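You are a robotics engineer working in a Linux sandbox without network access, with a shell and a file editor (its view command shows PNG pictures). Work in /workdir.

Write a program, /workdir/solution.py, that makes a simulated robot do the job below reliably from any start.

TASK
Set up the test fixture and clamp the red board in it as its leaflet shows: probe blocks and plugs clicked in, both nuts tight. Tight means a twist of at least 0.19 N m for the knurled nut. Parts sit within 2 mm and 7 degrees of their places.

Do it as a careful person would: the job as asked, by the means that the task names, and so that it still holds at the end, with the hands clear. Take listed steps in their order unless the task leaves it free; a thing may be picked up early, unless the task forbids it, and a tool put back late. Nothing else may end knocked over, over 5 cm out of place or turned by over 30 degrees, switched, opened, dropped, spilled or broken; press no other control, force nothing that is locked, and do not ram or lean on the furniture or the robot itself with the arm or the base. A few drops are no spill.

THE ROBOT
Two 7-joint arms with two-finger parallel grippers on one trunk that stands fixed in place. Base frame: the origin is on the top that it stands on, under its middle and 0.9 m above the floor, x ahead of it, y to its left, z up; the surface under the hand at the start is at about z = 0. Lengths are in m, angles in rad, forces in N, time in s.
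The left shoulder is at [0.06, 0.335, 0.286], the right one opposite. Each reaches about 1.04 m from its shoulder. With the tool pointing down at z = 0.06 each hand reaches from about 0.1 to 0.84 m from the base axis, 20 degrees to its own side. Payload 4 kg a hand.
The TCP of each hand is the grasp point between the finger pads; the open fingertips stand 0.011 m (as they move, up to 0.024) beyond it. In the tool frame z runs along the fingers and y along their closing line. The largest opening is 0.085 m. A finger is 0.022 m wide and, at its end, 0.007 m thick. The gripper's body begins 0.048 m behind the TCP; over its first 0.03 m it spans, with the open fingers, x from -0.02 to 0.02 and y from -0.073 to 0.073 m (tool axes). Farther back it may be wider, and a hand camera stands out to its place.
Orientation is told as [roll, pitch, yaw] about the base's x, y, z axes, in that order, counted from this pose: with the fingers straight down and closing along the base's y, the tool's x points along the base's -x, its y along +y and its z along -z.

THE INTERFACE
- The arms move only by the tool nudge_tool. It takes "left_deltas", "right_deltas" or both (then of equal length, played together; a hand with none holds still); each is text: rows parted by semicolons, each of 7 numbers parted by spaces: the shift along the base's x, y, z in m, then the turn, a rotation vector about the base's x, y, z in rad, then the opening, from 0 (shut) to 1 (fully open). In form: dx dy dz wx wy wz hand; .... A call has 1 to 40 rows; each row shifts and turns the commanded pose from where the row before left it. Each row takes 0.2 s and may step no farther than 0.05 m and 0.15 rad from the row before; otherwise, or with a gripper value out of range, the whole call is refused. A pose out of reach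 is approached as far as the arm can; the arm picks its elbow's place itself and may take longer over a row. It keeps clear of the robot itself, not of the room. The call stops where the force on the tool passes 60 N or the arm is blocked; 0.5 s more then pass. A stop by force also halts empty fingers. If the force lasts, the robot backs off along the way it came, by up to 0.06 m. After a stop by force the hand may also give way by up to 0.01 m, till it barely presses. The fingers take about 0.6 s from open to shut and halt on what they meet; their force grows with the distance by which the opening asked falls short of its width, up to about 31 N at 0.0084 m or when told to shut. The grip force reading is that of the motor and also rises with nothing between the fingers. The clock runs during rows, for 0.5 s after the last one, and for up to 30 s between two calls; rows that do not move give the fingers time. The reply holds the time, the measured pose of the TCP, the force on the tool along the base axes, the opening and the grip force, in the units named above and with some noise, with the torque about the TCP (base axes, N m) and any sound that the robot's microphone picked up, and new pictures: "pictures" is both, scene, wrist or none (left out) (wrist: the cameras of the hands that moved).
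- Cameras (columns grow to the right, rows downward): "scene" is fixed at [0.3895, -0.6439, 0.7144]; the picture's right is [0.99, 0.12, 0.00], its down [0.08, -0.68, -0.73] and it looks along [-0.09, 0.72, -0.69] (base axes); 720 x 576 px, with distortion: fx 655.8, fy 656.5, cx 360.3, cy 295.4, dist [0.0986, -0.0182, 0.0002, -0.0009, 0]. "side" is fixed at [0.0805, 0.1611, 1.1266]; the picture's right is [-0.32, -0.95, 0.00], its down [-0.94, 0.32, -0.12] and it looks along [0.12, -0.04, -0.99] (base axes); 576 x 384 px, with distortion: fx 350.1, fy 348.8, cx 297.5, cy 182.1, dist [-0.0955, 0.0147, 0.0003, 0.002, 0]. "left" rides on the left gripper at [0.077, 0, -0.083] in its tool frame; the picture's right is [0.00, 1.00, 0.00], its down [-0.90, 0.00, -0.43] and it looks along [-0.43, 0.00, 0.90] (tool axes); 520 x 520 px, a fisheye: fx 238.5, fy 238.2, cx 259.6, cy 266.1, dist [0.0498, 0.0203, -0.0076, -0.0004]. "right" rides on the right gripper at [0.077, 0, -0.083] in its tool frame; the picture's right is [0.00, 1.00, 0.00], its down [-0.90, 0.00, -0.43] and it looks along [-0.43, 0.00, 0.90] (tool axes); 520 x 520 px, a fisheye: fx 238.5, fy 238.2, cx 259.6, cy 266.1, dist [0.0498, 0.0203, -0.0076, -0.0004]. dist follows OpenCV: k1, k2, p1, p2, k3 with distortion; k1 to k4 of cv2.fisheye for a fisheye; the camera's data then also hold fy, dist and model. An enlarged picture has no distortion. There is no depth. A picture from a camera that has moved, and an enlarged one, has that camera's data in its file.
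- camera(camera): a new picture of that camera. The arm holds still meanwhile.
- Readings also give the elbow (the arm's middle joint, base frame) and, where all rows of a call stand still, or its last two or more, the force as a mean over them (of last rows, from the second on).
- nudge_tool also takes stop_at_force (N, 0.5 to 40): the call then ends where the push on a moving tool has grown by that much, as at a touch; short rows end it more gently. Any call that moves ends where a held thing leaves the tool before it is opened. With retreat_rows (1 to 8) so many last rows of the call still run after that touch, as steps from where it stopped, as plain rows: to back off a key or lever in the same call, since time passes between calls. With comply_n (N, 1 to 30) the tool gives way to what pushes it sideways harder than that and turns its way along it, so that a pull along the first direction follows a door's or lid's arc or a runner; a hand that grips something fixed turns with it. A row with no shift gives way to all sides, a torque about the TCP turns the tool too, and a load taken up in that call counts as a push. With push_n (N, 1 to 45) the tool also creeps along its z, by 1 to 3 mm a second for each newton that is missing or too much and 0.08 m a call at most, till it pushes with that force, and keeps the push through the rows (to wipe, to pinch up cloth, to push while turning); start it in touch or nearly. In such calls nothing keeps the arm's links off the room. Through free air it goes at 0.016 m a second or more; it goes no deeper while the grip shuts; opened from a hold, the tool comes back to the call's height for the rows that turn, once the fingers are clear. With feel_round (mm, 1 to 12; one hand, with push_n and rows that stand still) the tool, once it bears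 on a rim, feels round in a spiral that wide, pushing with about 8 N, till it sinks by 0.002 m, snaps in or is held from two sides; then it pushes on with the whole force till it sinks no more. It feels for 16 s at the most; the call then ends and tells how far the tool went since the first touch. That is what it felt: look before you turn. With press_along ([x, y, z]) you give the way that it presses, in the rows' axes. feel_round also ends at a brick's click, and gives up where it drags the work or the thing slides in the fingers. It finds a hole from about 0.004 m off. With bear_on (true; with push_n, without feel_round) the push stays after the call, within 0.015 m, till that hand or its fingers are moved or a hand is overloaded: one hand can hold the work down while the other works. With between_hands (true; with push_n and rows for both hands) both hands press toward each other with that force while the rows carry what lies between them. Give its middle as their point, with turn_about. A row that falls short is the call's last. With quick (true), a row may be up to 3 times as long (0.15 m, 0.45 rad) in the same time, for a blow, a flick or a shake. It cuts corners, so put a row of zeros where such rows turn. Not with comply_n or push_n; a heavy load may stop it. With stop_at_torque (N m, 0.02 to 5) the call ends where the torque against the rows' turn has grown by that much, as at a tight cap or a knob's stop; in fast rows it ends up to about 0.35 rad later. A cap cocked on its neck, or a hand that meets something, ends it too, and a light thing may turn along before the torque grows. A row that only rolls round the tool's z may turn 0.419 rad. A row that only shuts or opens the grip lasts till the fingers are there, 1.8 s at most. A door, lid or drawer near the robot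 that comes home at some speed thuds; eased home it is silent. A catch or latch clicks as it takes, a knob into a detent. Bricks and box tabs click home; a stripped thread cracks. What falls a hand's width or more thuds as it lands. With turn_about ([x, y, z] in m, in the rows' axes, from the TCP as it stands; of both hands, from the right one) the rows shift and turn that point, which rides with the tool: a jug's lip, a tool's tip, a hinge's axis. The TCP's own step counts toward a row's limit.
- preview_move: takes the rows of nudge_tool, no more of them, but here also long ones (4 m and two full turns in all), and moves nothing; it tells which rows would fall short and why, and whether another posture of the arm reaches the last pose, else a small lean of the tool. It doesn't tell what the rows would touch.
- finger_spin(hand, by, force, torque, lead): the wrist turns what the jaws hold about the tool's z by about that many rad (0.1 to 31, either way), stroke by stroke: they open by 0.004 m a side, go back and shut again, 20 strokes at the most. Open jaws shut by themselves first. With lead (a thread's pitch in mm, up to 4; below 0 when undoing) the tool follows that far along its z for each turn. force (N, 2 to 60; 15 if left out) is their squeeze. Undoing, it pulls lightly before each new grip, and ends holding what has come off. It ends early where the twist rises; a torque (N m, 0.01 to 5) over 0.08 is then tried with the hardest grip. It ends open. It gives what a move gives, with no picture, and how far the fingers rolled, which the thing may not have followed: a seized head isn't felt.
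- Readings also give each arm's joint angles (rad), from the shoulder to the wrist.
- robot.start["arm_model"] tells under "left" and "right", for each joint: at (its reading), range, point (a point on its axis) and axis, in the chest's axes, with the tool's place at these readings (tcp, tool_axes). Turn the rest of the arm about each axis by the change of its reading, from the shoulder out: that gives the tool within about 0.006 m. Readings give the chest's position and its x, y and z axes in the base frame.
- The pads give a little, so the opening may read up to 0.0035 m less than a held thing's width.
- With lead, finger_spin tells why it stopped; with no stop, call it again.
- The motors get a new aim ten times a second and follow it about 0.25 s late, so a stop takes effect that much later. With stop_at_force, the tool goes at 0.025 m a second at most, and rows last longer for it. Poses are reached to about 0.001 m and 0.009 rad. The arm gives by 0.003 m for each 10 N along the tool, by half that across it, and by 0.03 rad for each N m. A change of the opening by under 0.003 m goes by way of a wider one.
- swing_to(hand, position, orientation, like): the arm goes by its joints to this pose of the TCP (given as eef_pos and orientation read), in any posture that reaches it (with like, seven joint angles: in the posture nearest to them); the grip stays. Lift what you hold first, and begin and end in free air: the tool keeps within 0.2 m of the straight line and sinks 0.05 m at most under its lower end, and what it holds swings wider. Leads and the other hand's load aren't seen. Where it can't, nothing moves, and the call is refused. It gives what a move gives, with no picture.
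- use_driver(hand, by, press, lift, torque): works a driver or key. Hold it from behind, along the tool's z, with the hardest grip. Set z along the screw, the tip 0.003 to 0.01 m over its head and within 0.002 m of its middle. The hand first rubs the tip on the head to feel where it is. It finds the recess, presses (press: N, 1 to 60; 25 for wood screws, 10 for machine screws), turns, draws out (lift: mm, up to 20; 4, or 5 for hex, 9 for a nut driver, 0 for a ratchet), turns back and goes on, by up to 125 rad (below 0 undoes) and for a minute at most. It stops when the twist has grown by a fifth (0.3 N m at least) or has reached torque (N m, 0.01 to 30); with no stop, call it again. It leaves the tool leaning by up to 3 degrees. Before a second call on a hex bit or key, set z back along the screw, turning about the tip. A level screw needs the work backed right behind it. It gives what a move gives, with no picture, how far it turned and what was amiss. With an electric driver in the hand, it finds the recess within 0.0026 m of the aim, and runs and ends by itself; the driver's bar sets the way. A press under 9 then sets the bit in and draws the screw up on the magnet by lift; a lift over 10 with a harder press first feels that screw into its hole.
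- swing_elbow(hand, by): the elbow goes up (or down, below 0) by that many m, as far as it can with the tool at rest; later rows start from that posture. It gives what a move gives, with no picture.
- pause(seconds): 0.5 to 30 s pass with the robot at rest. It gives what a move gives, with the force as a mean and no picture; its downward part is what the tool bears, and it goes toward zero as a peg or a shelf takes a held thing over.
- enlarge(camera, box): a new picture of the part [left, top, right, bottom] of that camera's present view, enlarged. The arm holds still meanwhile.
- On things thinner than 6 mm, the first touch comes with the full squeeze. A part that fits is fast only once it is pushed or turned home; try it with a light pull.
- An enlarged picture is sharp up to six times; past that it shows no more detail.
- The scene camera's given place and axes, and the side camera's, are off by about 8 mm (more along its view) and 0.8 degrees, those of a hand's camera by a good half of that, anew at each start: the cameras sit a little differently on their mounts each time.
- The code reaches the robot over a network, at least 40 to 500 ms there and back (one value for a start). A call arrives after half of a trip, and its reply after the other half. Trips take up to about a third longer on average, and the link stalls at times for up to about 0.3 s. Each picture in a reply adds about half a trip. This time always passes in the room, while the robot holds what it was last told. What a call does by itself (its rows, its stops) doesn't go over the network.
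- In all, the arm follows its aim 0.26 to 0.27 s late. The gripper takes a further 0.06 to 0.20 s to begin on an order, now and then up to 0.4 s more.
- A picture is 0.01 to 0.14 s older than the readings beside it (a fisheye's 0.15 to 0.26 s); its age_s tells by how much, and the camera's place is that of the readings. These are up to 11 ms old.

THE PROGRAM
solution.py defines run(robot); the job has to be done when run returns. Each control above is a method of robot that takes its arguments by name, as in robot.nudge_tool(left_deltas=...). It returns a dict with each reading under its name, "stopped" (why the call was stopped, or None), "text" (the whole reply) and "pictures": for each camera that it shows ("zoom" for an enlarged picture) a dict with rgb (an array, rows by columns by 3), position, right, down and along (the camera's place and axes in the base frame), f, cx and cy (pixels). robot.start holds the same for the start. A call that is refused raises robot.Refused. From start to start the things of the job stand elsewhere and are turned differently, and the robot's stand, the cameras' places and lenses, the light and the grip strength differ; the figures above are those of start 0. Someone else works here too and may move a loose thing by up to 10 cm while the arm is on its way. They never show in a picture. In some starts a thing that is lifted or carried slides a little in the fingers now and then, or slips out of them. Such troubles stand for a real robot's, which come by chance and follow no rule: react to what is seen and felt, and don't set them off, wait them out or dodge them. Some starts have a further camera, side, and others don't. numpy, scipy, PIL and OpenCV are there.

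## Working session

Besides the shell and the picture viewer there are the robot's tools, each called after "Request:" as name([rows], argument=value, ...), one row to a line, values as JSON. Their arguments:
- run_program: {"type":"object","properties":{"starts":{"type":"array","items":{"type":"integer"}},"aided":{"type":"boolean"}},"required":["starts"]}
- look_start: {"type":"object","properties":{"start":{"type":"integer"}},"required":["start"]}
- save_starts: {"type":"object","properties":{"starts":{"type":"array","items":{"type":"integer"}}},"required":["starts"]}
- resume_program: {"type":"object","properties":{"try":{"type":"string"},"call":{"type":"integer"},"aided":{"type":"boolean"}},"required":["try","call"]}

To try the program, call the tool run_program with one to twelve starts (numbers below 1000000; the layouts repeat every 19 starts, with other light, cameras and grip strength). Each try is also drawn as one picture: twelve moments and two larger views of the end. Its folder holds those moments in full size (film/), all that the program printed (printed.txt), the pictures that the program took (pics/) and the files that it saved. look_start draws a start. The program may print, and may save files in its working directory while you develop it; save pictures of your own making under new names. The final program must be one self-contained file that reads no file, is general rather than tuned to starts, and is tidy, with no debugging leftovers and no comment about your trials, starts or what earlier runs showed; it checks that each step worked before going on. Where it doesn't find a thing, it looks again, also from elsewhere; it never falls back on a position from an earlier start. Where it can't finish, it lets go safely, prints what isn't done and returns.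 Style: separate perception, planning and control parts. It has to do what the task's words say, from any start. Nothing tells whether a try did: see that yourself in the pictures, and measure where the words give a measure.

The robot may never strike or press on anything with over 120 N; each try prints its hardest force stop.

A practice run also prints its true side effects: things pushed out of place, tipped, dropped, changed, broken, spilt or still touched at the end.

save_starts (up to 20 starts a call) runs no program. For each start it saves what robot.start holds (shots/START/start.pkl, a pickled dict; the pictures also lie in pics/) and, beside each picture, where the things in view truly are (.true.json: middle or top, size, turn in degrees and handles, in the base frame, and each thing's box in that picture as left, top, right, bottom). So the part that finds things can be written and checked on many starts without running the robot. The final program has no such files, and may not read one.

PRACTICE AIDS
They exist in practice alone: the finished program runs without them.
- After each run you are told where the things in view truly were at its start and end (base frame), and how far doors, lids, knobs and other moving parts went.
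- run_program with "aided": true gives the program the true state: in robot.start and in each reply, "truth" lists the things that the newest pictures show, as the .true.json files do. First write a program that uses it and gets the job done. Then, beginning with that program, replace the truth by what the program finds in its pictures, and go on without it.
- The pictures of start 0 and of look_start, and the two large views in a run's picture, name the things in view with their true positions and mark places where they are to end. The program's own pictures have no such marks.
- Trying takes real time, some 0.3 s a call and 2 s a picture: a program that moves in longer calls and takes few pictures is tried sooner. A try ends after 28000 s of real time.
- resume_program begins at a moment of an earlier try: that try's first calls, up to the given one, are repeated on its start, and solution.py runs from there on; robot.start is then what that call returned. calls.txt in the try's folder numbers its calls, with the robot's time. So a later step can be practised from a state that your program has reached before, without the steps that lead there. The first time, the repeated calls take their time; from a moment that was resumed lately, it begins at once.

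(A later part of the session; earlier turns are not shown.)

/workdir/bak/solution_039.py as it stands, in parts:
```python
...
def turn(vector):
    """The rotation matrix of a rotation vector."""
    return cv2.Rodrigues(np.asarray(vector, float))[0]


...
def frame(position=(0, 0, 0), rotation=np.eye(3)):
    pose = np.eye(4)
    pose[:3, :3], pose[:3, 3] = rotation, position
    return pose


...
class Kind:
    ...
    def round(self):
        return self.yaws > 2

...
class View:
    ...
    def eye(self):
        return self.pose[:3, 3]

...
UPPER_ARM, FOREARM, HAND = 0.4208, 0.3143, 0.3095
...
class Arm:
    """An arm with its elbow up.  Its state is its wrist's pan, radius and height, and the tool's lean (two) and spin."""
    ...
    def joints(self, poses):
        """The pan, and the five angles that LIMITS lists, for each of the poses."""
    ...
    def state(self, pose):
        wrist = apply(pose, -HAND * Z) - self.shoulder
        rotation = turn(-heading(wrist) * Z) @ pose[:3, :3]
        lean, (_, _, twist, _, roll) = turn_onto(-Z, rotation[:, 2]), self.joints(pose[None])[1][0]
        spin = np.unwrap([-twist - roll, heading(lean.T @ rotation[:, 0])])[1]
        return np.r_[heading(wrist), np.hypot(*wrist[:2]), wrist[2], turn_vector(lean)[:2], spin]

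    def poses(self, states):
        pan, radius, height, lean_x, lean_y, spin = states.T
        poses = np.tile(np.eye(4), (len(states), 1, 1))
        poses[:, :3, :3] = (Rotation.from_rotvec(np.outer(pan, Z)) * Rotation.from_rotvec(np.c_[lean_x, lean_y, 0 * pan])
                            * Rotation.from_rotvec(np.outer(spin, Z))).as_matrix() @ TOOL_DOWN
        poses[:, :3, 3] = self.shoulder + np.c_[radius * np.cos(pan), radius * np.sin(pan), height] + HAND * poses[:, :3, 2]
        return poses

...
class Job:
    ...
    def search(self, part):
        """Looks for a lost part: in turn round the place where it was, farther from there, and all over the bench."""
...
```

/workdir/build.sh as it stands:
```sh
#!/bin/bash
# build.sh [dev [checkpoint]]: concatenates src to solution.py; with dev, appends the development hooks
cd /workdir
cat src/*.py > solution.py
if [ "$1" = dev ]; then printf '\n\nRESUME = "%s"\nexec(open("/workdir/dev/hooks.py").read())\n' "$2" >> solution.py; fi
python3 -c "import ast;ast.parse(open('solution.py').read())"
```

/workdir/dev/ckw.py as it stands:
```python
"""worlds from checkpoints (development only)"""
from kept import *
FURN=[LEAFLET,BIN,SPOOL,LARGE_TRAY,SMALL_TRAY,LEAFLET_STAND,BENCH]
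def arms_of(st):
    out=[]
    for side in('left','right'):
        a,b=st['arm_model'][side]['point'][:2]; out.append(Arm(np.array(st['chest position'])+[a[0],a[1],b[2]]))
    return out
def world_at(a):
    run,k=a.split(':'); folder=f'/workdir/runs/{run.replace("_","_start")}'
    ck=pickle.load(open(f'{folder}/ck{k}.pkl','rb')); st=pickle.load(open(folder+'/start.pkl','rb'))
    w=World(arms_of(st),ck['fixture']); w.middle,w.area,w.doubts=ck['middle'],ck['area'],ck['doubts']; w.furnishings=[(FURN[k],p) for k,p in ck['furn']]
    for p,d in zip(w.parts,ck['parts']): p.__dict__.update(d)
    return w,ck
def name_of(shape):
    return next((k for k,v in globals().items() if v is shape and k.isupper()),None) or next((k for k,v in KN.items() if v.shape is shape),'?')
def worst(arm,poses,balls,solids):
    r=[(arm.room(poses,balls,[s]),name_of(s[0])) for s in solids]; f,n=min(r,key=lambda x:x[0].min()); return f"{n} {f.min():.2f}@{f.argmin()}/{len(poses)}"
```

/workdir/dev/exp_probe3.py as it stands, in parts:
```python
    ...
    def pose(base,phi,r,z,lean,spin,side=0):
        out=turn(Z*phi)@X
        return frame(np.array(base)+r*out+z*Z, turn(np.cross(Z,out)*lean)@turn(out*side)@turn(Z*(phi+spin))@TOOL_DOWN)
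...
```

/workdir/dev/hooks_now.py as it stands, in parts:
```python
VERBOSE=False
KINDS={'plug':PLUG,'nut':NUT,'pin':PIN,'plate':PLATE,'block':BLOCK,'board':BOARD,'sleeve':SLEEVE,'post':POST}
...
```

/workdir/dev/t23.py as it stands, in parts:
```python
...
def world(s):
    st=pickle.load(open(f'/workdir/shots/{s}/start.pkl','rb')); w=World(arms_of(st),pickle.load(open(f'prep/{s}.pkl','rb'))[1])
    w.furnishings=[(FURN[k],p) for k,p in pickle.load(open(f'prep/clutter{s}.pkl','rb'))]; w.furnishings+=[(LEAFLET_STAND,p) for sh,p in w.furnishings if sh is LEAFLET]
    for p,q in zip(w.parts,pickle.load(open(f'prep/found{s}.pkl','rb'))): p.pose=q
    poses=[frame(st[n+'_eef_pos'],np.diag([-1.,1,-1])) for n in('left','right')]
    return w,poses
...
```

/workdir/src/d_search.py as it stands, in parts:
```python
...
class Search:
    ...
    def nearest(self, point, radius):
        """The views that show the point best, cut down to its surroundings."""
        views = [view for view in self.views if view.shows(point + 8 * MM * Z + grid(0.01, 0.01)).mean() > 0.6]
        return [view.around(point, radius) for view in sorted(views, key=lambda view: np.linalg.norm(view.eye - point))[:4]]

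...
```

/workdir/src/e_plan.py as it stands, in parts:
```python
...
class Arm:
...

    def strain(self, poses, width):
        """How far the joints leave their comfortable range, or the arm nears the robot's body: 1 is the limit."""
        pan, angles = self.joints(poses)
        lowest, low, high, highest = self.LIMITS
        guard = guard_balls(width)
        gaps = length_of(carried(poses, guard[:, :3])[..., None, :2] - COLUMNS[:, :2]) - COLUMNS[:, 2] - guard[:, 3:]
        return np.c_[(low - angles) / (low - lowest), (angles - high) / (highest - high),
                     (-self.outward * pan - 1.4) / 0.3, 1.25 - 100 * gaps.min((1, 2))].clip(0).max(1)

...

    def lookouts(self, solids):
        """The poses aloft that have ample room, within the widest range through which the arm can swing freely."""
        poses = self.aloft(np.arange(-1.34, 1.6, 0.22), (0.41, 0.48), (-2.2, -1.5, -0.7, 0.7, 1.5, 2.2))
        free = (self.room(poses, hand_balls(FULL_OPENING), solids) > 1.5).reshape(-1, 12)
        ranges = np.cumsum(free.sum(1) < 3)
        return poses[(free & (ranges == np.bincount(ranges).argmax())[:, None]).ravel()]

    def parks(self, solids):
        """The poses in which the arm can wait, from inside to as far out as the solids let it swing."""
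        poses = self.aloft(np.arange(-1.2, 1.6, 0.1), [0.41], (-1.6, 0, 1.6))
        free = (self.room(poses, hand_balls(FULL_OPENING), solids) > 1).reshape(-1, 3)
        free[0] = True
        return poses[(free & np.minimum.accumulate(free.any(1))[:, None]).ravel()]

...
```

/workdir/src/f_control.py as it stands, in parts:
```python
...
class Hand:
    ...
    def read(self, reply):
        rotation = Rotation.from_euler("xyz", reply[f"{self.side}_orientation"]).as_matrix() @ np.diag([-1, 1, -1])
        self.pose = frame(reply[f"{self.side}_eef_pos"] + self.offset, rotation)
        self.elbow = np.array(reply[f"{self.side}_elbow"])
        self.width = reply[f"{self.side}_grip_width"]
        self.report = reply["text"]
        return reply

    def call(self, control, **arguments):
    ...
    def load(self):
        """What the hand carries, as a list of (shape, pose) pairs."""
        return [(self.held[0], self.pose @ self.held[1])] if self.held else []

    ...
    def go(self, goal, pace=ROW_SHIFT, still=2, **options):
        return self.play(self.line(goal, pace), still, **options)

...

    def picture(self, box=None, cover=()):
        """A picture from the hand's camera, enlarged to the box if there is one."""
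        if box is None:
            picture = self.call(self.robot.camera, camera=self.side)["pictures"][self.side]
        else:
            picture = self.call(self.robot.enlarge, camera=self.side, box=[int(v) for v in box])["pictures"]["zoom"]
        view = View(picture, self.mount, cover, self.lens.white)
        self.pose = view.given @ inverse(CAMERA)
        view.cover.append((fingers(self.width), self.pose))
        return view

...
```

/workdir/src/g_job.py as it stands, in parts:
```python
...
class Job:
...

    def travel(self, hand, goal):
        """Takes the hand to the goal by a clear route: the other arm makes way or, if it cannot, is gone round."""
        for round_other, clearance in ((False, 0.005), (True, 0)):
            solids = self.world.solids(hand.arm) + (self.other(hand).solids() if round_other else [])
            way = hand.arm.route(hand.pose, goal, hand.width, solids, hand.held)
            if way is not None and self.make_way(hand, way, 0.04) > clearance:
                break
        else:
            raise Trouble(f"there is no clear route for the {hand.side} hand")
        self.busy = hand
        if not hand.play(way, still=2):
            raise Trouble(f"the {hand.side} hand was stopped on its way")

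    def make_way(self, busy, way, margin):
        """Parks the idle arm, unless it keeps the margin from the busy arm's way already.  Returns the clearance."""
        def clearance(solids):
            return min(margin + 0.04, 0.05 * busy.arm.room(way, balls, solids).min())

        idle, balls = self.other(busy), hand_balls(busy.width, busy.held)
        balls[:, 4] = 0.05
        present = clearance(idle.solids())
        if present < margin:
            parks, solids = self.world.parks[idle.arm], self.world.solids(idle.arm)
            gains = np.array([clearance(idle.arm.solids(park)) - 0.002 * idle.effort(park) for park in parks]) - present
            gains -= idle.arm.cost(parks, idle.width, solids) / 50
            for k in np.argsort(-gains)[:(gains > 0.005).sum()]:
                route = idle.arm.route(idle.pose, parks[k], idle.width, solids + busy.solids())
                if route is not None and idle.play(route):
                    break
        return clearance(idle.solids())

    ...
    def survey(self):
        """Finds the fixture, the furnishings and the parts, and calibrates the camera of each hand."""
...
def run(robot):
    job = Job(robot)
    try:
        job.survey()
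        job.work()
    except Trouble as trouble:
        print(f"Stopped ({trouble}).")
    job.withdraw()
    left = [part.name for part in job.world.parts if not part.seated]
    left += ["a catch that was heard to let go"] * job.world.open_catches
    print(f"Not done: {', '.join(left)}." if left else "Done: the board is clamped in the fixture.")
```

View /workdir/runs/040_start322/film.png

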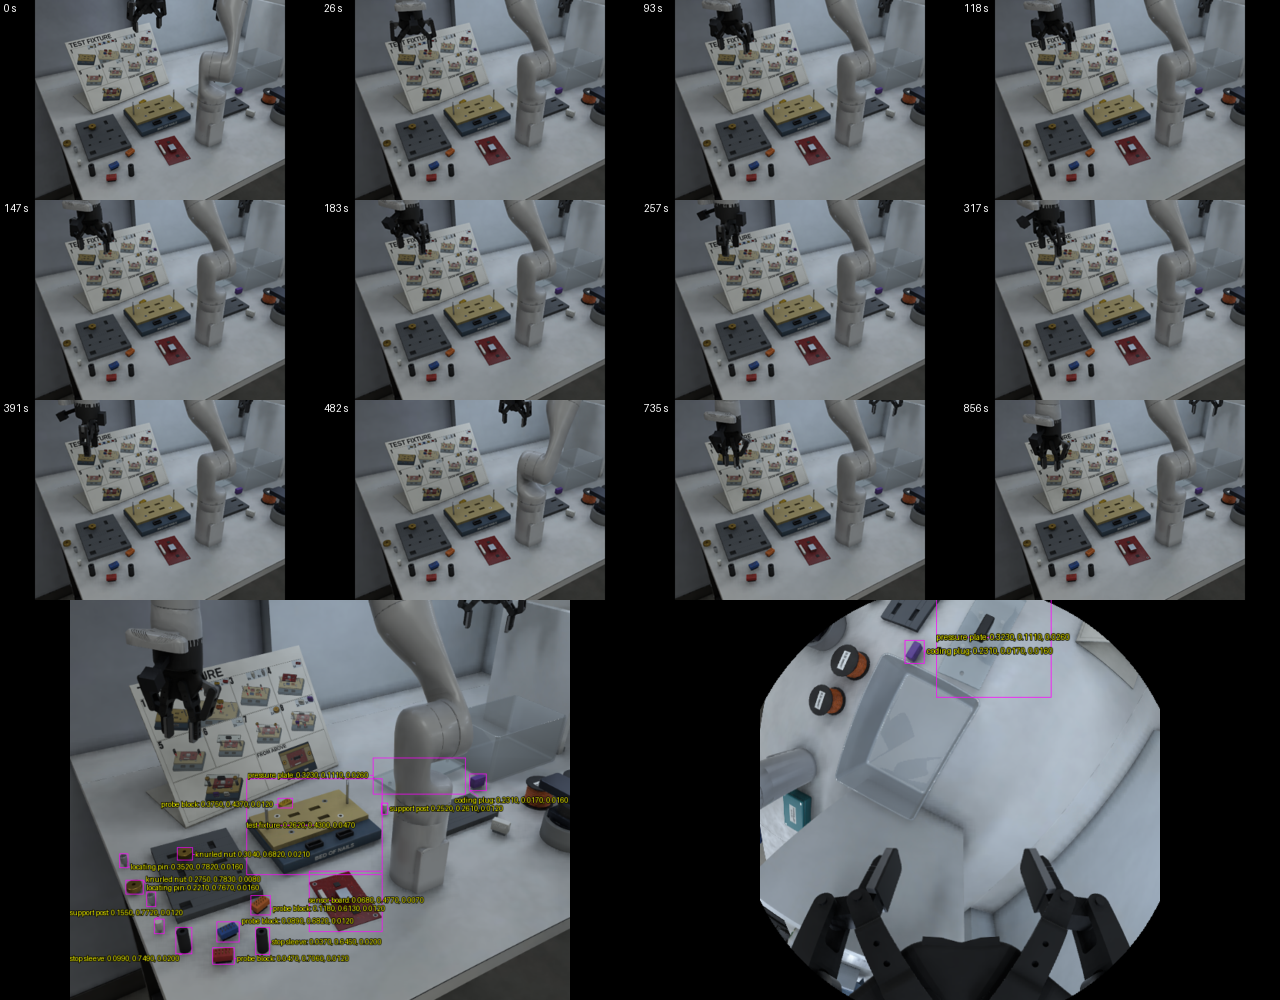

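```bash
cd /workdir && cat > solution.py <<'E'
def run(robot):
    print(robot.start["text"])
    m = robot.start.get("arm_model")
    if m: print({k: m["left"][k] for k in ("at", "range", "axis")})
E
for n in 3 12 21 31 42; do ls runs/040_start322/pics/ | grep -E "_(left|right)\.json" | sed -n 1,8p | tr '\n' ' '; break; done; python3 - <<'E'
import json,glob,pickle
for f in sorted(glob.glob('/workdir/runs/040_start322/pics/*_[lr]*.json'))[:8]:
    d=json.load(open(f)); print(f[-14:],d['position'],d['right'])
s=pickle.load(open(sorted(glob.glob('/workdir/shots/*/start.pkl'))[0],'rb'))
for h in('left','right'): print(h,{k:s['arm_model'][h][k] for k in('at','range','axis','point')})
for f in sorted(glob.glob('/workdir/shots/*/start.pkl'))[:40:3]:
    s=pickle.load(open(f,'rb')); print(f.split('/')[-2],s['left_eef_pos'],s['left_joint angles'],s['right_eef_pos'],s['right_joint angles'])
E
```

```text
000_left.json 000_right.json 004_right.json 013_left.json 023_left.json 034_left.json 047_left.json 481_left.json /000_left.json [0.2791, 0.4108, 0.4251] [0.0003, 1.0, 0.0002]
000_right.json [0.2984, 0.0116, 0.3989] [-0.0004, 1.0, -0.0002]
004_right.json [0.2201, 0.1156, 0.3826] [0.9693, 0.2459, -0.0011]
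/013_left.json [0.3666, 0.5348, 0.3823] [0.4926, 0.8702, 0.0002]
/023_left.json [0.4295, 0.3063, 0.3816] [0.9252, 0.3794, -0.0009]
/034_left.json [0.3855, 0.1454, 0.3848] [0.9985, -0.0533, 0.0007]
/047_left.json [0.5075, 0.4748, 0.382] [-0.2741, -0.9617, 0.0019]
/481_left.json [0.4069, 0.6508, 0.3825] [0.9726, -0.2321, 0.0008]
left {'at': [-0.03875, 0.29042, 0.62692, 1.64602, -0.17715, 1.26275, -2.44189], 'range': [[-3.05433, 3.05433], [-2.19911, 2.19911], [-3.05433, 3.05433], [0.03491, 2.53073], [-3.05433, 3.05433], [-2.04204, 2.04204], [-3.05433, 3.05433]], 'axis': [[0.0, 0.0, -1.0], [-0.0387, 0.9992, 0.0], [0.2862, 0.0111, 0.9581], [-0.593, 0.7875, 0.168], [0.729, 0.6136, -0.3032], [-0.644, 0.7651, 0.0], [0.0, 0.0, -1.0]], 'point': [[0.06, 0.33, -0.1283], [0.0598, 0.3354, 0.0], [0.1197, 0.3441, 0.2016], [0.1837, 0.3414, 0.4021], [0.3395, 0.4643, 0.3378], [0.4168, 0.5291, 0.3057], [0.4169, 0.529, 0.1383]]}
right {'at': [0.76725, 0.30386, -0.00052, 1.33134, 0.0, 1.50604, 2.37382], 'range': [[-3.05433, 3.05433], [-2.19911, 2.19911], [-3.05433, 3.05433], [0.03491, 2.53073], [-3.05433, 3.05433], [-2.04204, 2.04204], [-3.05433, 3.05433]], 'axis': [[0.0, 0.0, 1.0], [-0.6941, 0.7199, 0.0], [-0.2153, -0.2076, -0.9542], [-0.6944, 0.7196, 0.0001], [-0.7181, -0.693, 0.0644], [-0.6944, 0.7196, 0.0001], [-0.0002, -0.0003, 1.0]], 'point': [[0.06, -0.33, -0.1283], [0.0637, -0.3339, 0.0], [0.1135, -0.2948, 0.2008], [0.1543, -0.2465, 0.4015], [0.2996, -0.0975, 0.3881], [0.3755, -0.024, 0.3813], [0.3754, -0.0238, 0.2138]]}
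0 [0.4171, 0.529, 0.2819] [-0.038, 0.29, 0.627, 1.646, -0.178, 1.262, -2.442] [0.3754, -0.0238, 0.3577] [0.768, 0.304, 0.0, 1.332, 0.0, 1.506, 2.374]
11 [0.4519, 0.4465, 0.3207] [0.426, 0.325, 0.993, 1.559, -0.274, 1.407, -2.553] [0.3761, -0.0105, 0.2629] [0.768, 0.374, -0.028, 1.539, 0.01, 1.229, 2.344]
14 [0.3815, 0.5046, 0.321] [-0.197, 0.14, 0.354, 1.669, -0.051, 1.342, -2.58] [0.3762, 0.0098, 0.2865] [0.819, 0.389, 0.0, 1.436, 0.0, 1.314, 2.323]
17 [0.4019, 0.4811, 0.343] [0.386, 0.201, 0.997, 1.602, -0.169, 1.431, -2.515] [0.3755, 0.0265, 0.301] [0.848, 0.41, 0.005, 1.358, -0.002, 1.374, 2.3]
3 [0.4526, 0.4938, 0.302] [0.03, 0.312, 0.588, 1.545, -0.176, 1.339, -2.564] [0.3762, 0.0044, 0.357] [0.84, 0.354, 0.044, 1.262, -0.016, 1.525, 2.344]
6 [0.3847, 0.3839, 0.3044] [1.115, 0.347, 1.689, 1.829, -0.353, 1.368, -2.485] [0.3762, 0.0098, 0.2516] [0.784, 0.417, -0.051, 1.511, 0.023, 1.213, 2.304]
9 [0.4315, 0.4659, 0.2839] [0.483, 0.37, 1.162, 1.691, -0.351, 1.312, -2.396] [0.3763, -0.0012, 0.3333] [0.812, 0.349, 0.014, 1.342, -0.005, 1.449, 2.344]
```

Request:
resume_program(try="040_start322", call=39)

```text
start 322: the program ran to its end; ended at 26 s after 0 calls; force stops 0; side effects: none; picture: runs/041_start322/film.png
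truly, at the start (base frame, m): test fixture middle [0.262, 0.43, 0.047], turned -90.0 degrees; locating pin middle [0.352, 0.782, 0.016], turned 98.0 degrees; support post middle [0.155, 0.772, 0.012], turned 72.0 degrees; stop sleeve middle [0.099, 0.749, 0.02], turned 158.0 degrees; locating pin middle [0.221, 0.767, 0.016], turned -57.0 degrees; support post middle [0.252, 0.261, 0.012], turned 53.0 degrees; stop sleeve middle [0.037, 0.645, 0.02], turned -61.0 degrees; sensor board middle [0.068, 0.477, 0.007], turned 173.0 degrees; pressure plate middle [0.323, 0.111, 0.026], turned -84.0 degrees; probe block middle [0.047, 0.706, 0.012], turned -113.0 degrees; probe block middle [0.375, 0.437, 0.012], turned 109.0 degrees; probe block middle [0.089, 0.682, 0.012], turned 95.0 degrees; probe block middle [0.118, 0.613, 0.012], turned 110.0 degrees; knurled nut middle [0.304, 0.682, 0.021], turned -177.0 degrees; knurled nut middle [0.275, 0.783, 0.008], turned 160.0 degrees; coding plug middle [0.231, 0.017, 0.016], turned 89.0 degrees
truly, at the end (base frame, m): test fixture middle [0.262, 0.43, 0.047], turned -90.0 degrees; locating pin middle [0.352, 0.782, 0.016], turned 98.0 degrees; support post middle [0.155, 0.772, 0.012], turned 72.0 degrees; stop sleeve middle [0.099, 0.749, 0.02], turned 158.0 degrees; locating pin middle [0.221, 0.767, 0.016], turned -57.0 degrees; support post middle [0.252, 0.261, 0.012], turned 53.0 degrees; stop sleeve middle [0.037, 0.645, 0.02], turned -61.0 degrees; sensor board middle [0.068, 0.477, 0.007], turned 173.0 degrees; pressure plate middle [0.323, 0.111, 0.026], turned -84.0 degrees; probe block middle [0.047, 0.706, 0.012], turned -113.0 degrees; probe block middle [0.375, 0.437, 0.012], turned 109.0 degrees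; probe block middle [0.089, 0.682, 0.012], turned 95.0 degrees; probe block middle [0.118, 0.613, 0.012], turned 110.0 degrees; knurled nut middle [0.304, 0.682, 0.021], turned -177.0 degrees; knurled nut middle [0.275, 0.783, 0.008], turned 160.0 degrees; coding plug middle [0.231, 0.017, 0.016], turned 89.0 degrees
t: 26.2
left_eef_pos: [0.3638, 0.6096, 0.2992]
left_orientation: [0.004, -0.005, -0.213]
left_contact_force: [0.3, -0.3, 0.5]
left_torque: [0.0, 0.04, 0.05]
left_grip_width: 0.0852
left_gripper_force: 0.0
left_joint angles: [-3.061, -0.661, -1.597, 1.555, -0.668, 1.564, -1.468]
left_elbow: [0.3209, 0.2967, 0.6121]
left hand out of reach, approached as far as the arm can: row 16 (row 16: joint 1 at its end (1 is at the shoulder); short by 0.036 m and 0.087 rad)
right_eef_pos: [0.4203, -0.1337, 0.3014]
right_orientation: [0.004, 0.005, -2.639]
right_contact_force: [-0.2, -0.5, 0.1]
right_torque: [-0.03, 0.01, 0.0]
right_grip_width: 0.0852
right_gripper_force: 0.1
right_joint angles: [0.887, 0.265, 0.508, 1.595, -0.129, 1.309, 0.141]
right_elbow: [0.138, -0.2478, 0.6936]
left joints allow a turn about the tool's z of: [4.538, -1.745]
chest position: [-0.0001, -0.0001, 0.2859]
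chest axes: [[1.0, 0.0, 0.0], [0.0, 1.0, 0.0], [0.0, 0.0, 1.0]]
{'at': [-2.27591, -0.64001, -1.15558, 1.72927, -0.58259, 1.68145, -2.00608], 'range': [[-3.05433, 3.05433], [-2.19911, 2.19911], [-3.05433, 3.05433], [0.03491, 2.53073], [-3.05433, 3.05433], [-2.04204, 2.04204], [-3.05433, 3.05433]], 'axis': [[0.0, 0.0, -1.0], [-0.7615, -0.6481, 0.0], [0.387, -0.4547, 0.8021], [-0.7829, 0.2975, 0.5464], [0.4199, 0.9007, 0.1112], [-0.9063, 0.4226, -0.0005], [0.0008, 0.0005, -1.0]]}
```

```bash
cd /workdir && cp bak/solution_039.py solution.py && cd dev && OMP_NUM_THREADS=1 python3 - <<'E'
from ckw import *
import pickle,glob,re
s=pickle.load(open('/workdir/shots/0/start.pkl','rb'))
for side in('left','right'):
    m=s['arm_model'][side]; first,second=m['point'][:2]; arm=Arm(np.array(s['chest position'])+[first[0],first[1],second[2]])
    for q in ([0.3,0.5,0,1.4,0.4,1.0,0.7],[-0.6,0.3,0,1.7,-0.7,1.3,-2.0]):
        T=np.eye(4)
        for a,p,d in zip(m['axis'],m['point'],np.array(q)-m['at']):
            R=turn(np.array(a)*d); T=T@frame(np.array(p)-R@p,R)
        for ax in (np.array(m['tool_axes']).T,):
            P=frame(s['chest position'])@T@frame(m['tcp'],ax); pan,ang=arm.joints(P[None]); print(side,q,np.round(pan,2),np.round(ang,2))
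Q=[]
for f in glob.glob('/workdir/runs/03[07]*/out.txt'):
    for l in open(f):
        m=re.search(r"\[((-?[\d.]+, ){6}-?[\d.]+)\]",l)
        if m: Q.append([int(re.match(r'\[(\d+)',l)[1])]+[float(x) for x in m[1].split(',')])
Q=np.array(Q); print(len(Q)); print('q2',np.percentile(Q[:,2],[0,.1,1,5])); print('|q3|',np.percentile(abs(Q[:,3]),[50,95,99,99.9,100])); print('|q1|',np.percentile(abs(Q[:,1]),[50,95,99,99.9,100])); print(Q[(Q[:,2]<0.05)|(abs(Q[:,3])>1.5)][:25])
E
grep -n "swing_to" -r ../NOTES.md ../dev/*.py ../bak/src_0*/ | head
```

```text
left [0.3, 0.5, 0, 1.4, 0.4, 1.0, 0.7] [-0.3] [[0.5 1.4 0.4 1.  0.7]]
left [-0.6, 0.3, 0, 1.7, -0.7, 1.3, -2.0] [0.6] [[ 0.3  1.7 -0.7  1.3 -2. ]]
right [0.3, 0.5, 0, 1.4, 0.4, 1.0, 0.7] [0.3] [[ 0.5  1.4 -0.4  1.  -0.7]]
right [-0.6, 0.3, 0, 1.7, -0.7, 1.3, -2.0] [-0.6] [[0.3 1.7 0.7 1.3 2. ]]
350
q2 [0.24 0.26 0.34 0.44]
|q3| [0.37 1.37 1.77 1.94 1.95]
|q1| [0.87 1.42 1.62 1.64 1.65]
[[332.    -1.63   1.06  -1.66   2.25   1.12   1.32   3.06]
 [352.    -0.94   1.14  -1.89   2.46   1.07   1.44   3.06]
 [354.    -0.95   1.17  -1.91   2.46   1.07   1.46   3.06]
 [356.    -1.07   0.69  -1.52   2.45   0.94   0.91   1.49]
 [348.    -1.05   0.91  -1.54   2.27   1.05   1.13   3.06]
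 [350.    -1.05   0.91  -1.54   2.27   1.06   1.14   3.06]
 [334.    -1.02   1.04  -1.65   2.26   1.1    1.31   3.06]
 [336.    -1.02   1.03  -1.64   2.26   1.11   1.3    3.06]
 [344.    -1.63   1.01  -1.61   2.24   1.09   1.27   3.07]
 [346.    -1.65   1.03  -1.62   2.24   1.09   1.27   3.07]
 [366.    -0.93   1.25  -1.95   2.44   1.06   1.54   3.06]
 [368.    -0.94   1.21  -1.92   2.45   1.08   1.5    3.06]
 [375.    -0.8    0.96  -1.6    2.3    1.09   1.19   3.06]]
```

```bash
cd /workdir && cp -r src bak/src_040 && python3 - <<'E'
def sub(f,a,b):
    s=open(f).read(); assert s.count(a)==1,(f,a); open(f,'w').write(s.replace(a,b))
sub('src/e_plan.py','''    def strain(self, poses, width):
''','''    def posture(self, pose):
        """The seven joint angles at this pose, as the robot counts them."""
        [pan], [(lift, bend, twist, flex, roll)] = self.joints(pose[None])
        return np.array([-self.outward * pan, lift, 0, bend, self.outward * twist, flex, self.outward * roll])

    def strain(self, poses, width):
''')
sub('src/f_control.py','''        self.elbow = np.array(reply[f"{self.side}_elbow"])
''','''        self.elbow = np.array(reply[f"{self.side}_elbow"])
        self.posture = np.array(reply[f"{self.side}_joint angles"])
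''')
sub('src/f_control.py','''    def picture(self, box=None, cover=()):
''','''    def is_contorted(self):
        """Whether the shoulder is bent backward or the wrist is wound the other way round than the plans take it to be."""
        return self.posture[1] < 0 or abs(self.posture[6] - self.arm.posture(self.pose)[6]) > np.pi

    def swing(self, goal):
        """Takes the arm by its joints to the goal, into the posture that the plans count on."""
        orientation = Rotation.from_matrix(goal[:3, :3] @ np.diag([-1, 1, -1])).as_euler("xyz")
        self.read(self.call(self.robot.swing_to, hand=self.side, position=goal[:3, 3].tolist(),
                            orientation=orientation.tolist(), like=self.arm.posture(goal).tolist()))

    def picture(self, box=None, cover=()):
''')
sub('src/g_job.py','''        for round_other, clearance in ((False, 0.005), (True, 0)):
''','''        self.unwind(hand)
        for round_other, clearance in ((False, 0.005), (True, 0)):
''')
sub('src/g_job.py','''    def make_way(self, busy, way, margin):
''','''    def unwind(self, hand):
        """Swings a contorted arm to the nearest place to wait, if its hand is empty and high over the bench."""
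        if hand.is_contorted() and hand.held is None and hand.pose[2, 3] > 0.2:
            park = min(self.world.parks[hand.arm], key=hand.effort)
            if self.make_way(hand, np.array([hand.pose, park]), 0.1) > 0.04:
                with contextlib.suppress(Trouble):
                    hand.swing(park)

    def make_way(self, busy, way, margin):
''')
E
sed -i "s/^STOP_AFTER=.*/STOP_AFTER='red probe block'/; s/^STOP_GOES=.*/STOP_GOES=2/; s/^VERBOSE=False/VERBOSE=True/" dev/hooks_now.py && ./build.sh && python3 dev/undef.py | grep -v "unused in"; ./build.sh dev
```

```text
undefined []
unused ['run']
long lines []
```

Request:
run_program(starts=[322], aided=true)

```text
start 322: the program ran to its end; ended at 103 s after 84 calls; force stops 1, the hardest at 60 N; side effects: none; picture: runs/042_start322/film.png
truly, at the start (base frame, m): test fixture middle [0.262, 0.43, 0.047], turned -90.0 degrees; locating pin middle [0.352, 0.782, 0.016], turned 98.0 degrees; support post middle [0.155, 0.772, 0.012], turned 72.0 degrees; stop sleeve middle [0.099, 0.749, 0.02], turned 158.0 degrees; locating pin middle [0.221, 0.767, 0.016], turned -57.0 degrees; support post middle [0.252, 0.261, 0.012], turned 53.0 degrees; stop sleeve middle [0.037, 0.645, 0.02], turned -61.0 degrees; sensor board middle [0.068, 0.477, 0.007], turned 173.0 degrees; pressure plate middle [0.323, 0.111, 0.026], turned -84.0 degrees; probe block middle [0.047, 0.706, 0.012], turned -113.0 degrees; probe block middle [0.375, 0.437, 0.012], turned 109.0 degrees; probe block middle [0.089, 0.682, 0.012], turned 95.0 degrees; probe block middle [0.118, 0.613, 0.012], turned 110.0 degrees; knurled nut middle [0.304, 0.682, 0.021], turned -177.0 degrees; knurled nut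 middle [0.275, 0.783, 0.008], turned 160.0 degrees; coding plug middle [0.231, 0.017, 0.016], turned 89.0 degrees
truly, at the end (base frame, m): test fixture middle [0.262, 0.43, 0.047], turned -90.0 degrees; locating pin middle [0.352, 0.782, 0.016], turned 98.0 degrees; support post middle [0.155, 0.772, 0.012], turned 72.0 degrees; stop sleeve middle [0.099, 0.749, 0.02], turned 158.0 degrees; locating pin middle [0.221, 0.767, 0.016], turned -57.0 degrees; support post middle [0.252, 0.261, 0.012], turned 53.0 degrees; stop sleeve middle [0.037, 0.645, 0.02], turned -61.0 degrees; sensor board middle [0.068, 0.477, 0.007], turned 173.0 degrees; pressure plate middle [0.323, 0.111, 0.026], turned -84.0 degrees; probe block middle [0.047, 0.706, 0.012], turned -113.0 degrees; probe block middle [0.375, 0.437, 0.012], turned 109.0 degrees; probe block middle [0.089, 0.682, 0.012], turned 95.0 degrees; probe block middle [0.118, 0.613, 0.012], turned 110.0 degrees; knurled nut middle [0.304, 0.682, 0.021], turned -177.0 degrees; knurled nut middle [0.275, 0.783, 0.008], turned 160.0 degrees; coding plug middle [0.231, 0.017, 0.016], turned 89.0 degrees
EXCEPTION
```

```bash
cd /workdir && ./build.sh && cp solution.py bak/solution_043.py && python3 dev/show.py '042*' 0 60 -j | cut -c1-200 | head -16; python3 dev/show.py '042*' odd | head; python3 -c "
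import pickle; s=pickle.load(open('runs/042_start322/start.pkl','rb')); print(s['left_joint angles'])"
```

```text
== 042_start322
[1 4s] l 13 [451.8 450.2 299.5] F [0.2, -0.2, 0.5] w 0.0852 [-2.635, -0.553, -1.761, 1.56, -0.543, 1.478, -1.004]
[2 7s] r 13 [239.3 40. 300.5] F [0.0, 0.5, 0.2] w 0.0852 [1.21, 0.26, 0.12, 1.578, -0.03, 1.309, 0.733]
[11 11s] swing_ l 1 {'position': [0.4515879605414983, 0.45106328473114976, 0.29999999999999993], 'orientation': [0.0, 0.0, -1.2415926535897919], 'like': [-0.3000000000000013, 0.2570056431683492, 0.0, 
[12 12s] l 11 [450.8 426.8 387.] F [0.3, -0.4, 0.3] w 0.0852 [-2.271, -0.408, -1.496, 1.522, -0.464, 1.457, -1.117] the left wrist leant on something, up to 42 N | stops so far: 2 | row 2 (left hand):
[12 12s] TROUBLE the left hand was stopped on its way
[13 14s] swing_ l 1 {'position': [0.46172729691490894, 0.41135442562597563, 0.29999999999999993], 'orientation': [0.0, 0.0, -1.341592653589792], 'like': [-0.20000000000000126, 0.2570056431683492, 0.0,
[14 15s] l 11 [452.3 418.6 389.1] F [0.6, -1.2, -0.4] w 0.0852 [-2.248, -0.4, -1.489, 1.524, -0.473, 1.457, -1.126] the left wrist leant on something, up to 98 N | hardest press of base, trunk or arm 
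[14 15s] TROUBLE the left hand was stopped on its way
[15 16s] swing_ l 1 {'position': [0.46172729691490894, 0.41135442562597563, 0.29999999999999993], 'orientation': [0.0, 0.0, -1.341592653589792], 'like': [-0.20000000000000126, 0.2570056431683492, 0.0,
[16 17s] l 13 [452.6 417.6 388.7] F [-0.2, -0.3, -0.5] w 0.0852 [-2.248, -0.398, -1.489, 1.525, -0.475, 1.457, -1.124] the left wrist leant on something, up to 55 N | hardest press of base, trunk or a
[16 17s] TROUBLE the left hand was stopped on its way
[17 18s] swing_ l 1 {'position': [0.46172729691490894, 0.41135442562597563, 0.29999999999999993], 'orientation': [0.0, 0.0, -1.341592653589792], 'like': [-0.20000000000000126, 0.2570056431683492, 0.0,
[18 22s] r 11 [420.1 -135.1 301.6] F [-0.6, -1.0, -0.5] w 0.0852 [0.878, 0.265, 0.506, 1.593, -0.133, 1.318, 0.145] the left forearm leant on something, up to 12 N | hardest press of base, trunk or ar
[19 23s] l 15 [454.8 414.4 389.] F [1.4, -0.4, -1.5] w 0.0852 [-2.241, -0.398, -1.487, 1.525, -0.482, 1.456, -1.131] the left wrist leant on something, up to 72 N | hardest press of base, trunk or arm
[19 23s] TROUBLE the left hand was stopped on its way
== 042_start322
[12 12s] TROUBLE the left hand was stopped on its way
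[14 15s] TROUBLE the left hand was stopped on its way
[16 17s] TROUBLE the left hand was stopped on its way
[19 23s] TROUBLE the left hand was stopped on its way
[21 25s] TROUBLE the left hand was stopped on its way
[23 28s] TROUBLE the left hand was stopped on its way
[25 31s] TROUBLE the left hand was stopped on its way
[27 35s] TROUBLE the left hand was stopped on its way
[29 39s] TROUBLE the left hand was stopped on its way
[-2.276, -0.641, -1.155, 1.73, -0.583, 1.681, -2.005]
```

```bash
cd /workdir && cp bak/solution_039.py solution.py && grep -E "^\[(11|12|13) " runs/042_start322/out.txt | cut -c1-900 | sed 's/{.*}//' ; grep -o "hardest press[^|]*" runs/042_start322/out.txt | sort -u | tail -3; tail -8 runs/042_start322/out.txt | cut -c1-200
```

```text
[11 11s]     swing_ l 1  [430.8 422.3 387.2] F [0.6, -0.3, 0.0] w 0.0852 [-2.155, -0.384, -1.401, 1.571, -0.433, 1.443, -1.121] the left forearm leant on something, up to 26 N | stops so far: 1 | stopped (left hand): the arm was blocked (forearm on something outside)
[12 12s]     nudge_ l 11  [450.8 426.8 387. ] F [0.3, -0.4, 0.3] w 0.0852 [-2.271, -0.408, -1.496, 1.522, -0.464, 1.457, -1.117] the left wrist leant on something, up to 42 N | stops so far: 2 | stopped in row 2 (left hand): the arm was blocked
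[12 12s] TROUBLE the left hand was stopped on its way
[13 14s]     swing_ l 1  [443.5 419.7 388.6] F [-0.1, -0.5, -0.4] w 0.0852 [-2.21, -0.394, -1.454, 1.539, -0.454, 1.456, -1.126] the left forearm leant on something, up to 55 N | hardest press of base, trunk or arm so far: 36 N | stops so far: 3 | stopped (left hand): the arm was blocked
hardest press of base, trunk or arm so far: 88 N 
hardest press of base, trunk or arm so far: 94 N 
hardest press of base, trunk or arm so far: 97 N 
    fits += [(fit_tumbled(views, sort[0], seed), sort) for sort in family]
              ~~~~~~~~~~~^^^^^^^^^^^^^^^^^^^^^^
  File "solution.py", line 815, in fit_tumbled
    solids = views[-1].cover + [(BENCH, np.eye(4))]
             ~~~~~^^^^
IndexError: list index out of range

[84 103s] END real 163
```

View /workdir/runs/042_start322/film.png

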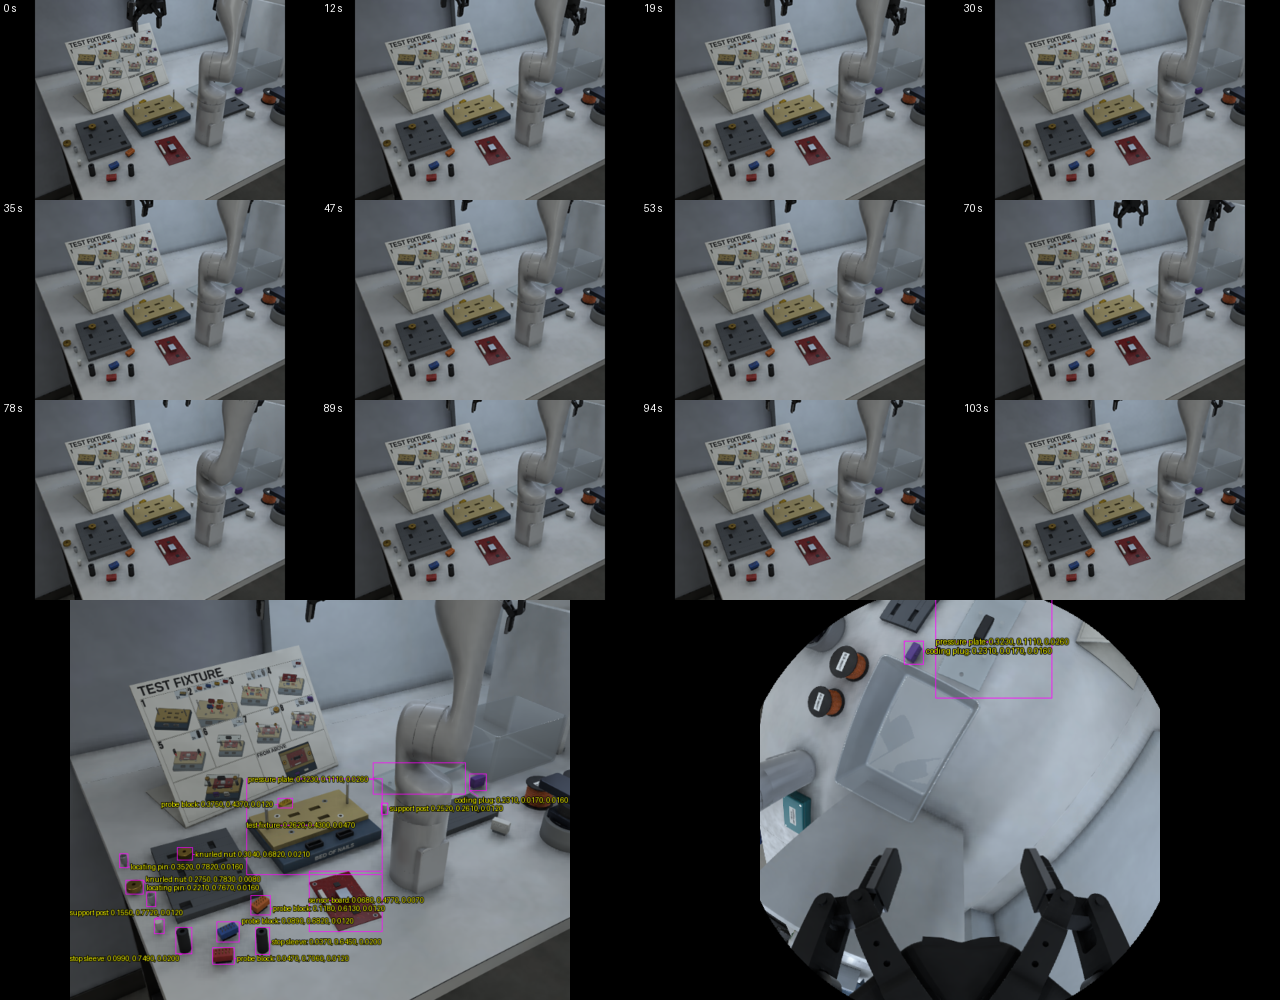

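```bash
cd /workdir && cmp solution.py bak/solution_039.py; grep -n -B14 -A6 "fits += \[(fit_tumbled" src/d_search.py; cd dev && OMP_NUM_THREADS=1 timeout 60 python3 - <<'E'
from ckw import *
import pickle,glob
S=[pickle.load(open(f,'rb')) for f in glob.glob('/workdir/shots/*/start.pkl')+glob.glob('/workdir/runs/03[07]*/start.pkl')]
print(len(S),sorted(round(s['left_joint angles'][1],2) for s in S)[:6],sorted(round(s['right_joint angles'][1],2) for s in S)[:3])
s=pickle.load(open('/workdir/runs/042_start322/start.pkl','rb'))
m=s['arm_model']['left']; arm=Arm(np.array(s['chest position'])+[m['point'][0][0],m['point'][0][1],m['point'][1][2]])
def fk(q):
    T=np.eye(4)
    for a,p,d in zip(m['axis'],m['point'],np.array(q)-m['at']):
        R=turn(np.array(a)*d); T=T@frame(np.array(p)-R@p,R)
    return frame(s['chest position'])@T@frame(m['tcp'],np.array(m['tool_axes']).T)
Q=[np.array(m['at'])]+[np.array(x['left_joint angles'])*[1,-1,1,1,1,1,1]-[np.pi,0,np.pi,0,0,0,0] for x in S if x['left_joint angles'][2]>1.3]
print(len(Q),fk(Q[0])[:3,3])
for r,z in((.31,.3),(.31,.25),(.3,.2),(.34,.2),(.26,.2)):
    out=[]
    for q in Q[:4]:
        P=fk(q); st=arm.state(P); g=arm.poses(np.array([[st[0],r,z+HAND-arm.shoulder[2],0,0,np.clip(st[5],-2.2,2.2)]]))[0]
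        W=np.array([fk(x) for x in np.linspace(q,arm.posture(g),21)]); wr=W[:,:3,3]-HAND*W[:,:3,2]
        out.append(f"z0 {P[2,3]:.2f} top {wr[:,2].max()-HAND:.3f}@x{wr[wr[:,2].argmax(),0]:.2f} low {W[:,2,3].min():.2f} y{W[:,1,3].min():.2f}-{W[:,1,3].max():.2f}")
    print(r,z,'lift',round(arm.posture(g)[1],2),' | '.join(out))
E
```

```text
107-    def sight(self, family, count):
108-        """Sightings of a family of look-alikes at the best seeds, until so many are found."""
109-        kind, colour = family[0]
110-        size = {BOARD: 0.055, PLATE: 0.018, PLUG: 0.015, BLOCK: 0.012}.get(kind, 0.009)
111-        seeds = self.seeds("pale" if family[0] in PALE else colour, size)
112-        if kind is BOARD:
113-            seeds = [(vote, self.on_top(seed)) for vote, seed in seeds]
114-        likely, sure, least_vote = 0, 0, 0
115-        for vote, seed in itertools.islice(((vote, seed) for vote, seed in seeds if self.is_free(seed)), 7 + 3 * count):
116-            if sure >= count or likely >= count and vote < 0.5 * least_vote:
117-                break
118-            views = self.nearest(seed, 0.025 + kind.shape.reach)
119-            fits = [(recognise(views, *sort, seed), sort) for sort in family]
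120-            if family[0] not in PALE and vote > 0.05 and all(fit.score < (LIKELY + SURE) / 2 for fit, _ in fits):
121:                fits += [(fit_tumbled(views, sort[0], seed), sort) for sort in family]
122-            fit, sort = max(fits, key=lambda pair: pair[0].score)
123-            belief = self.credit(fit, sort[0])
124-            if belief > LIKELY:
125-                yield Sighting(belief, sort, fit.pose)
126-                likely, sure, least_vote = likely + 1, sure + (belief > SURE), vote
127-                self.known += [(sort[0].shape, fit.pose)] * int(belief > (LIKELY + SURE) / 2)
41 [0.06, 0.08, 0.08, 0.09, 0.14, 0.14] [0.3, 0.3, 0.32]
2 [0.36 0.41 0.34]
0.31 0.3 lift 0.03 z0 0.34 top 0.390@x0.26 low 0.30 y0.39-0.42 | z0 0.30 top 0.343@x0.31 low 0.30 y0.37-0.38
0.31 0.25 lift 0.08 z0 0.34 top 0.377@x0.27 low 0.25 y0.40-0.42 | z0 0.30 top 0.328@x0.32 low 0.25 y0.37-0.38
0.3 0.2 lift 0.13 z0 0.34 top 0.366@x0.28 low 0.20 y0.41-0.43 | z0 0.30 top 0.316@x0.32 low 0.20 y0.37-0.38
0.34 0.2 lift 0.21 z0 0.34 top 0.373@x0.28 low 0.20 y0.41-0.44 | z0 0.30 top 0.323@x0.32 low 0.20 y0.37-0.39
0.26 0.2 lift 0.04 z0 0.34 top 0.359@x0.29 low 0.20 y0.40-0.42 | z0 0.30 top 0.311@x0.33 low 0.20 y0.37-0.38
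```

```bash
cd /workdir && cp bak/src_040/g_job.py src/g_job.py && python3 - <<'E'
def sub(f,a,b):
    s=open(f).read(); assert s.count(a)==1,(f,a); open(f,'w').write(s.replace(a,b))
sub('src/f_control.py','''    def is_contorted(self):
        """Whether the shoulder is bent backward or the wrist is wound the other way round than the plans take it to be."""
        return self.posture[1] < 0 or abs(self.posture[6] - self.arm.posture(self.pose)[6]) > np.pi

''','')
sub('src/f_control.py','''        self.posture = np.array(reply[f"{self.side}_joint angles"])
''','''        self.bent_back = reply[f"{self.side}_joint angles"][1] < 0
''')
sub('src/e_plan.py','''    def lookouts(self, solids):
''','''    def tucked(self, pose):
        """The pose drawn in and lowered, so that the arm keeps clear of shelves when it rises in a change of posture."""
        pan, *_, spin = self.state(pose)
        return self.poses(np.array([(pan, 0.31, 0.25 + HAND - self.shoulder[2], 0, 0, np.clip(spin, -2.5, 2.5))]))[0]

    def lookouts(self, solids):
''')
sub('src/g_job.py','''    def travel(self, hand, goal):
''','''    def unwind(self):
        """Changes the posture of an arm whose shoulder is bent backward, in which it would pan into its stop."""
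        for hand in self.hands:
            tucked = hand.arm.tucked(hand.pose)
            with contextlib.suppress(Trouble):
                if hand.bent_back and hand.go(tucked):
                    hand.swing(tucked)

    def travel(self, hand, goal):
''')
sub('src/g_job.py','''        job.survey()
''','''        job.unwind()
        job.survey()
''')
sub('src/d_search.py','''            views = self.nearest(seed, 0.025 + kind.shape.reach)
            fits =''','''            views = self.nearest(seed, 0.025 + kind.shape.reach)
            if not views:
                continue
            fits =''')
E
sed -i "s/^STOP_AFTER=.*/STOP_AFTER='yellow probe block'/; s/^STOP_GOES=.*/STOP_GOES=3/" dev/hooks_now.py && ./build.sh && cp solution.py bak/solution_044.py && python3 dev/undef.py | grep -v "unused in"; diff bak/solution_039.py solution.py; ./build.sh dev
```

```text
undefined []
unused ['run']
long lines []
1015a1016,1017
>             if not views:
>                 continue
1138a1141,1145
>     def posture(self, pose):
>         """The seven joint angles at this pose, as the robot counts them."""
>         [pan], [(lift, bend, twist, flex, roll)] = self.joints(pose[None])
>         return np.array([-self.outward * pan, lift, 0, bend, self.outward * twist, flex, self.outward * roll])
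> 
1195a1203,1207
>     def tucked(self, pose):
>         """The pose drawn in and lowered, so that the arm keeps clear of shelves when it rises in a change of posture."""
>         pan, *_, spin = self.state(pose)
>         return self.poses(np.array([(pan, 0.31, 0.25 + HAND - self.shoulder[2], 0, 0, np.clip(spin, -2.5, 2.5))]))[0]
> 
1663a1676
>         self.bent_back = reply[f"{self.side}_joint angles"][1] < 0
1764a1778,1783
>     def swing(self, goal):
>         """Takes the arm by its joints to the goal, into the posture that the plans count on."""
>         orientation = Rotation.from_matrix(goal[:3, :3] @ np.diag([-1, 1, -1])).as_euler("xyz")
>         self.read(self.call(self.robot.swing_to, hand=self.side, position=goal[:3, 3].tolist(),
>                             orientation=orientation.tolist(), like=self.arm.posture(goal).tolist()))
> 
1821a1841,1848
>     def unwind(self):
>         """Changes the posture of an arm whose shoulder is bent backward, in which it would pan into its stop."""
>         for hand in self.hands:
>             tucked = hand.arm.tucked(hand.pose)
>             with contextlib.suppress(Trouble):
>                 if hand.bent_back and hand.go(tucked):
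>                     hand.swing(tucked)
> 
2201a2229
>         job.unwind()
```

Request:
run_program(starts=[322], aided=true)

```text
start 322: the program ran to its end; ended at 206 s after 150 calls; force stops 0; side effects: none; picture: runs/043_start322/film.png
truly, at the start (base frame, m): test fixture middle [0.262, 0.43, 0.047], turned -90.0 degrees; locating pin middle [0.352, 0.782, 0.016], turned 98.0 degrees; support post middle [0.155, 0.772, 0.012], turned 72.0 degrees; stop sleeve middle [0.099, 0.749, 0.02], turned 158.0 degrees; locating pin middle [0.221, 0.767, 0.016], turned -57.0 degrees; support post middle [0.252, 0.261, 0.012], turned 53.0 degrees; stop sleeve middle [0.037, 0.645, 0.02], turned -61.0 degrees; sensor board middle [0.068, 0.477, 0.007], turned 173.0 degrees; pressure plate middle [0.323, 0.111, 0.026], turned -84.0 degrees; probe block middle [0.047, 0.706, 0.012], turned -113.0 degrees; probe block middle [0.375, 0.437, 0.012], turned 109.0 degrees; probe block middle [0.089, 0.682, 0.012], turned 95.0 degrees; probe block middle [0.118, 0.613, 0.012], turned 110.0 degrees; knurled nut middle [0.304, 0.682, 0.021], turned -177.0 degrees; knurled nut middle [0.275, 0.783, 0.008], turned 160.0 degrees; coding plug middle [0.231, 0.017, 0.016], turned 89.0 degrees
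truly, at the end (base frame, m): test fixture middle [0.262, 0.43, 0.047], turned -90.0 degrees; locating pin middle [0.352, 0.782, 0.016], turned 98.0 degrees; support post middle [0.155, 0.772, 0.012], turned 72.0 degrees; stop sleeve middle [0.099, 0.749, 0.02], turned 158.0 degrees; locating pin middle [0.221, 0.767, 0.016], turned -57.0 degrees; support post middle [0.252, 0.261, 0.012], turned 53.0 degrees; stop sleeve middle [0.037, 0.645, 0.02], turned -61.0 degrees; sensor board middle [0.068, 0.477, 0.007], turned 173.0 degrees; pressure plate middle [0.323, 0.111, 0.026], turned -84.0 degrees; probe block middle [0.299, 0.454, 0.04], turned -91.0 degrees; probe block middle [0.299, 0.406, 0.04], turned 90.0 degrees; probe block middle [0.089, 0.682, 0.012], turned 95.0 degrees; probe block middle [0.118, 0.613, 0.012], turned 110.0 degrees; knurled nut middle [0.304, 0.682, 0.021], turned -177.0 degrees; knurled nut middle [0.275, 0.783, 0.008], turned 160.0 degrees; coding plug middle [0.231, 0.017, 0.016], turned 89.0 degrees
Stopped (blue probe block: it is not seen in its seat).
Not done: blue probe block, orange probe block, front locating pin, back locating pin, back support post, front support post, red board, left stop sleeve, right stop sleeve, pressure plate, left knurled nut, right knurled nut, purple plug, white plug.
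```

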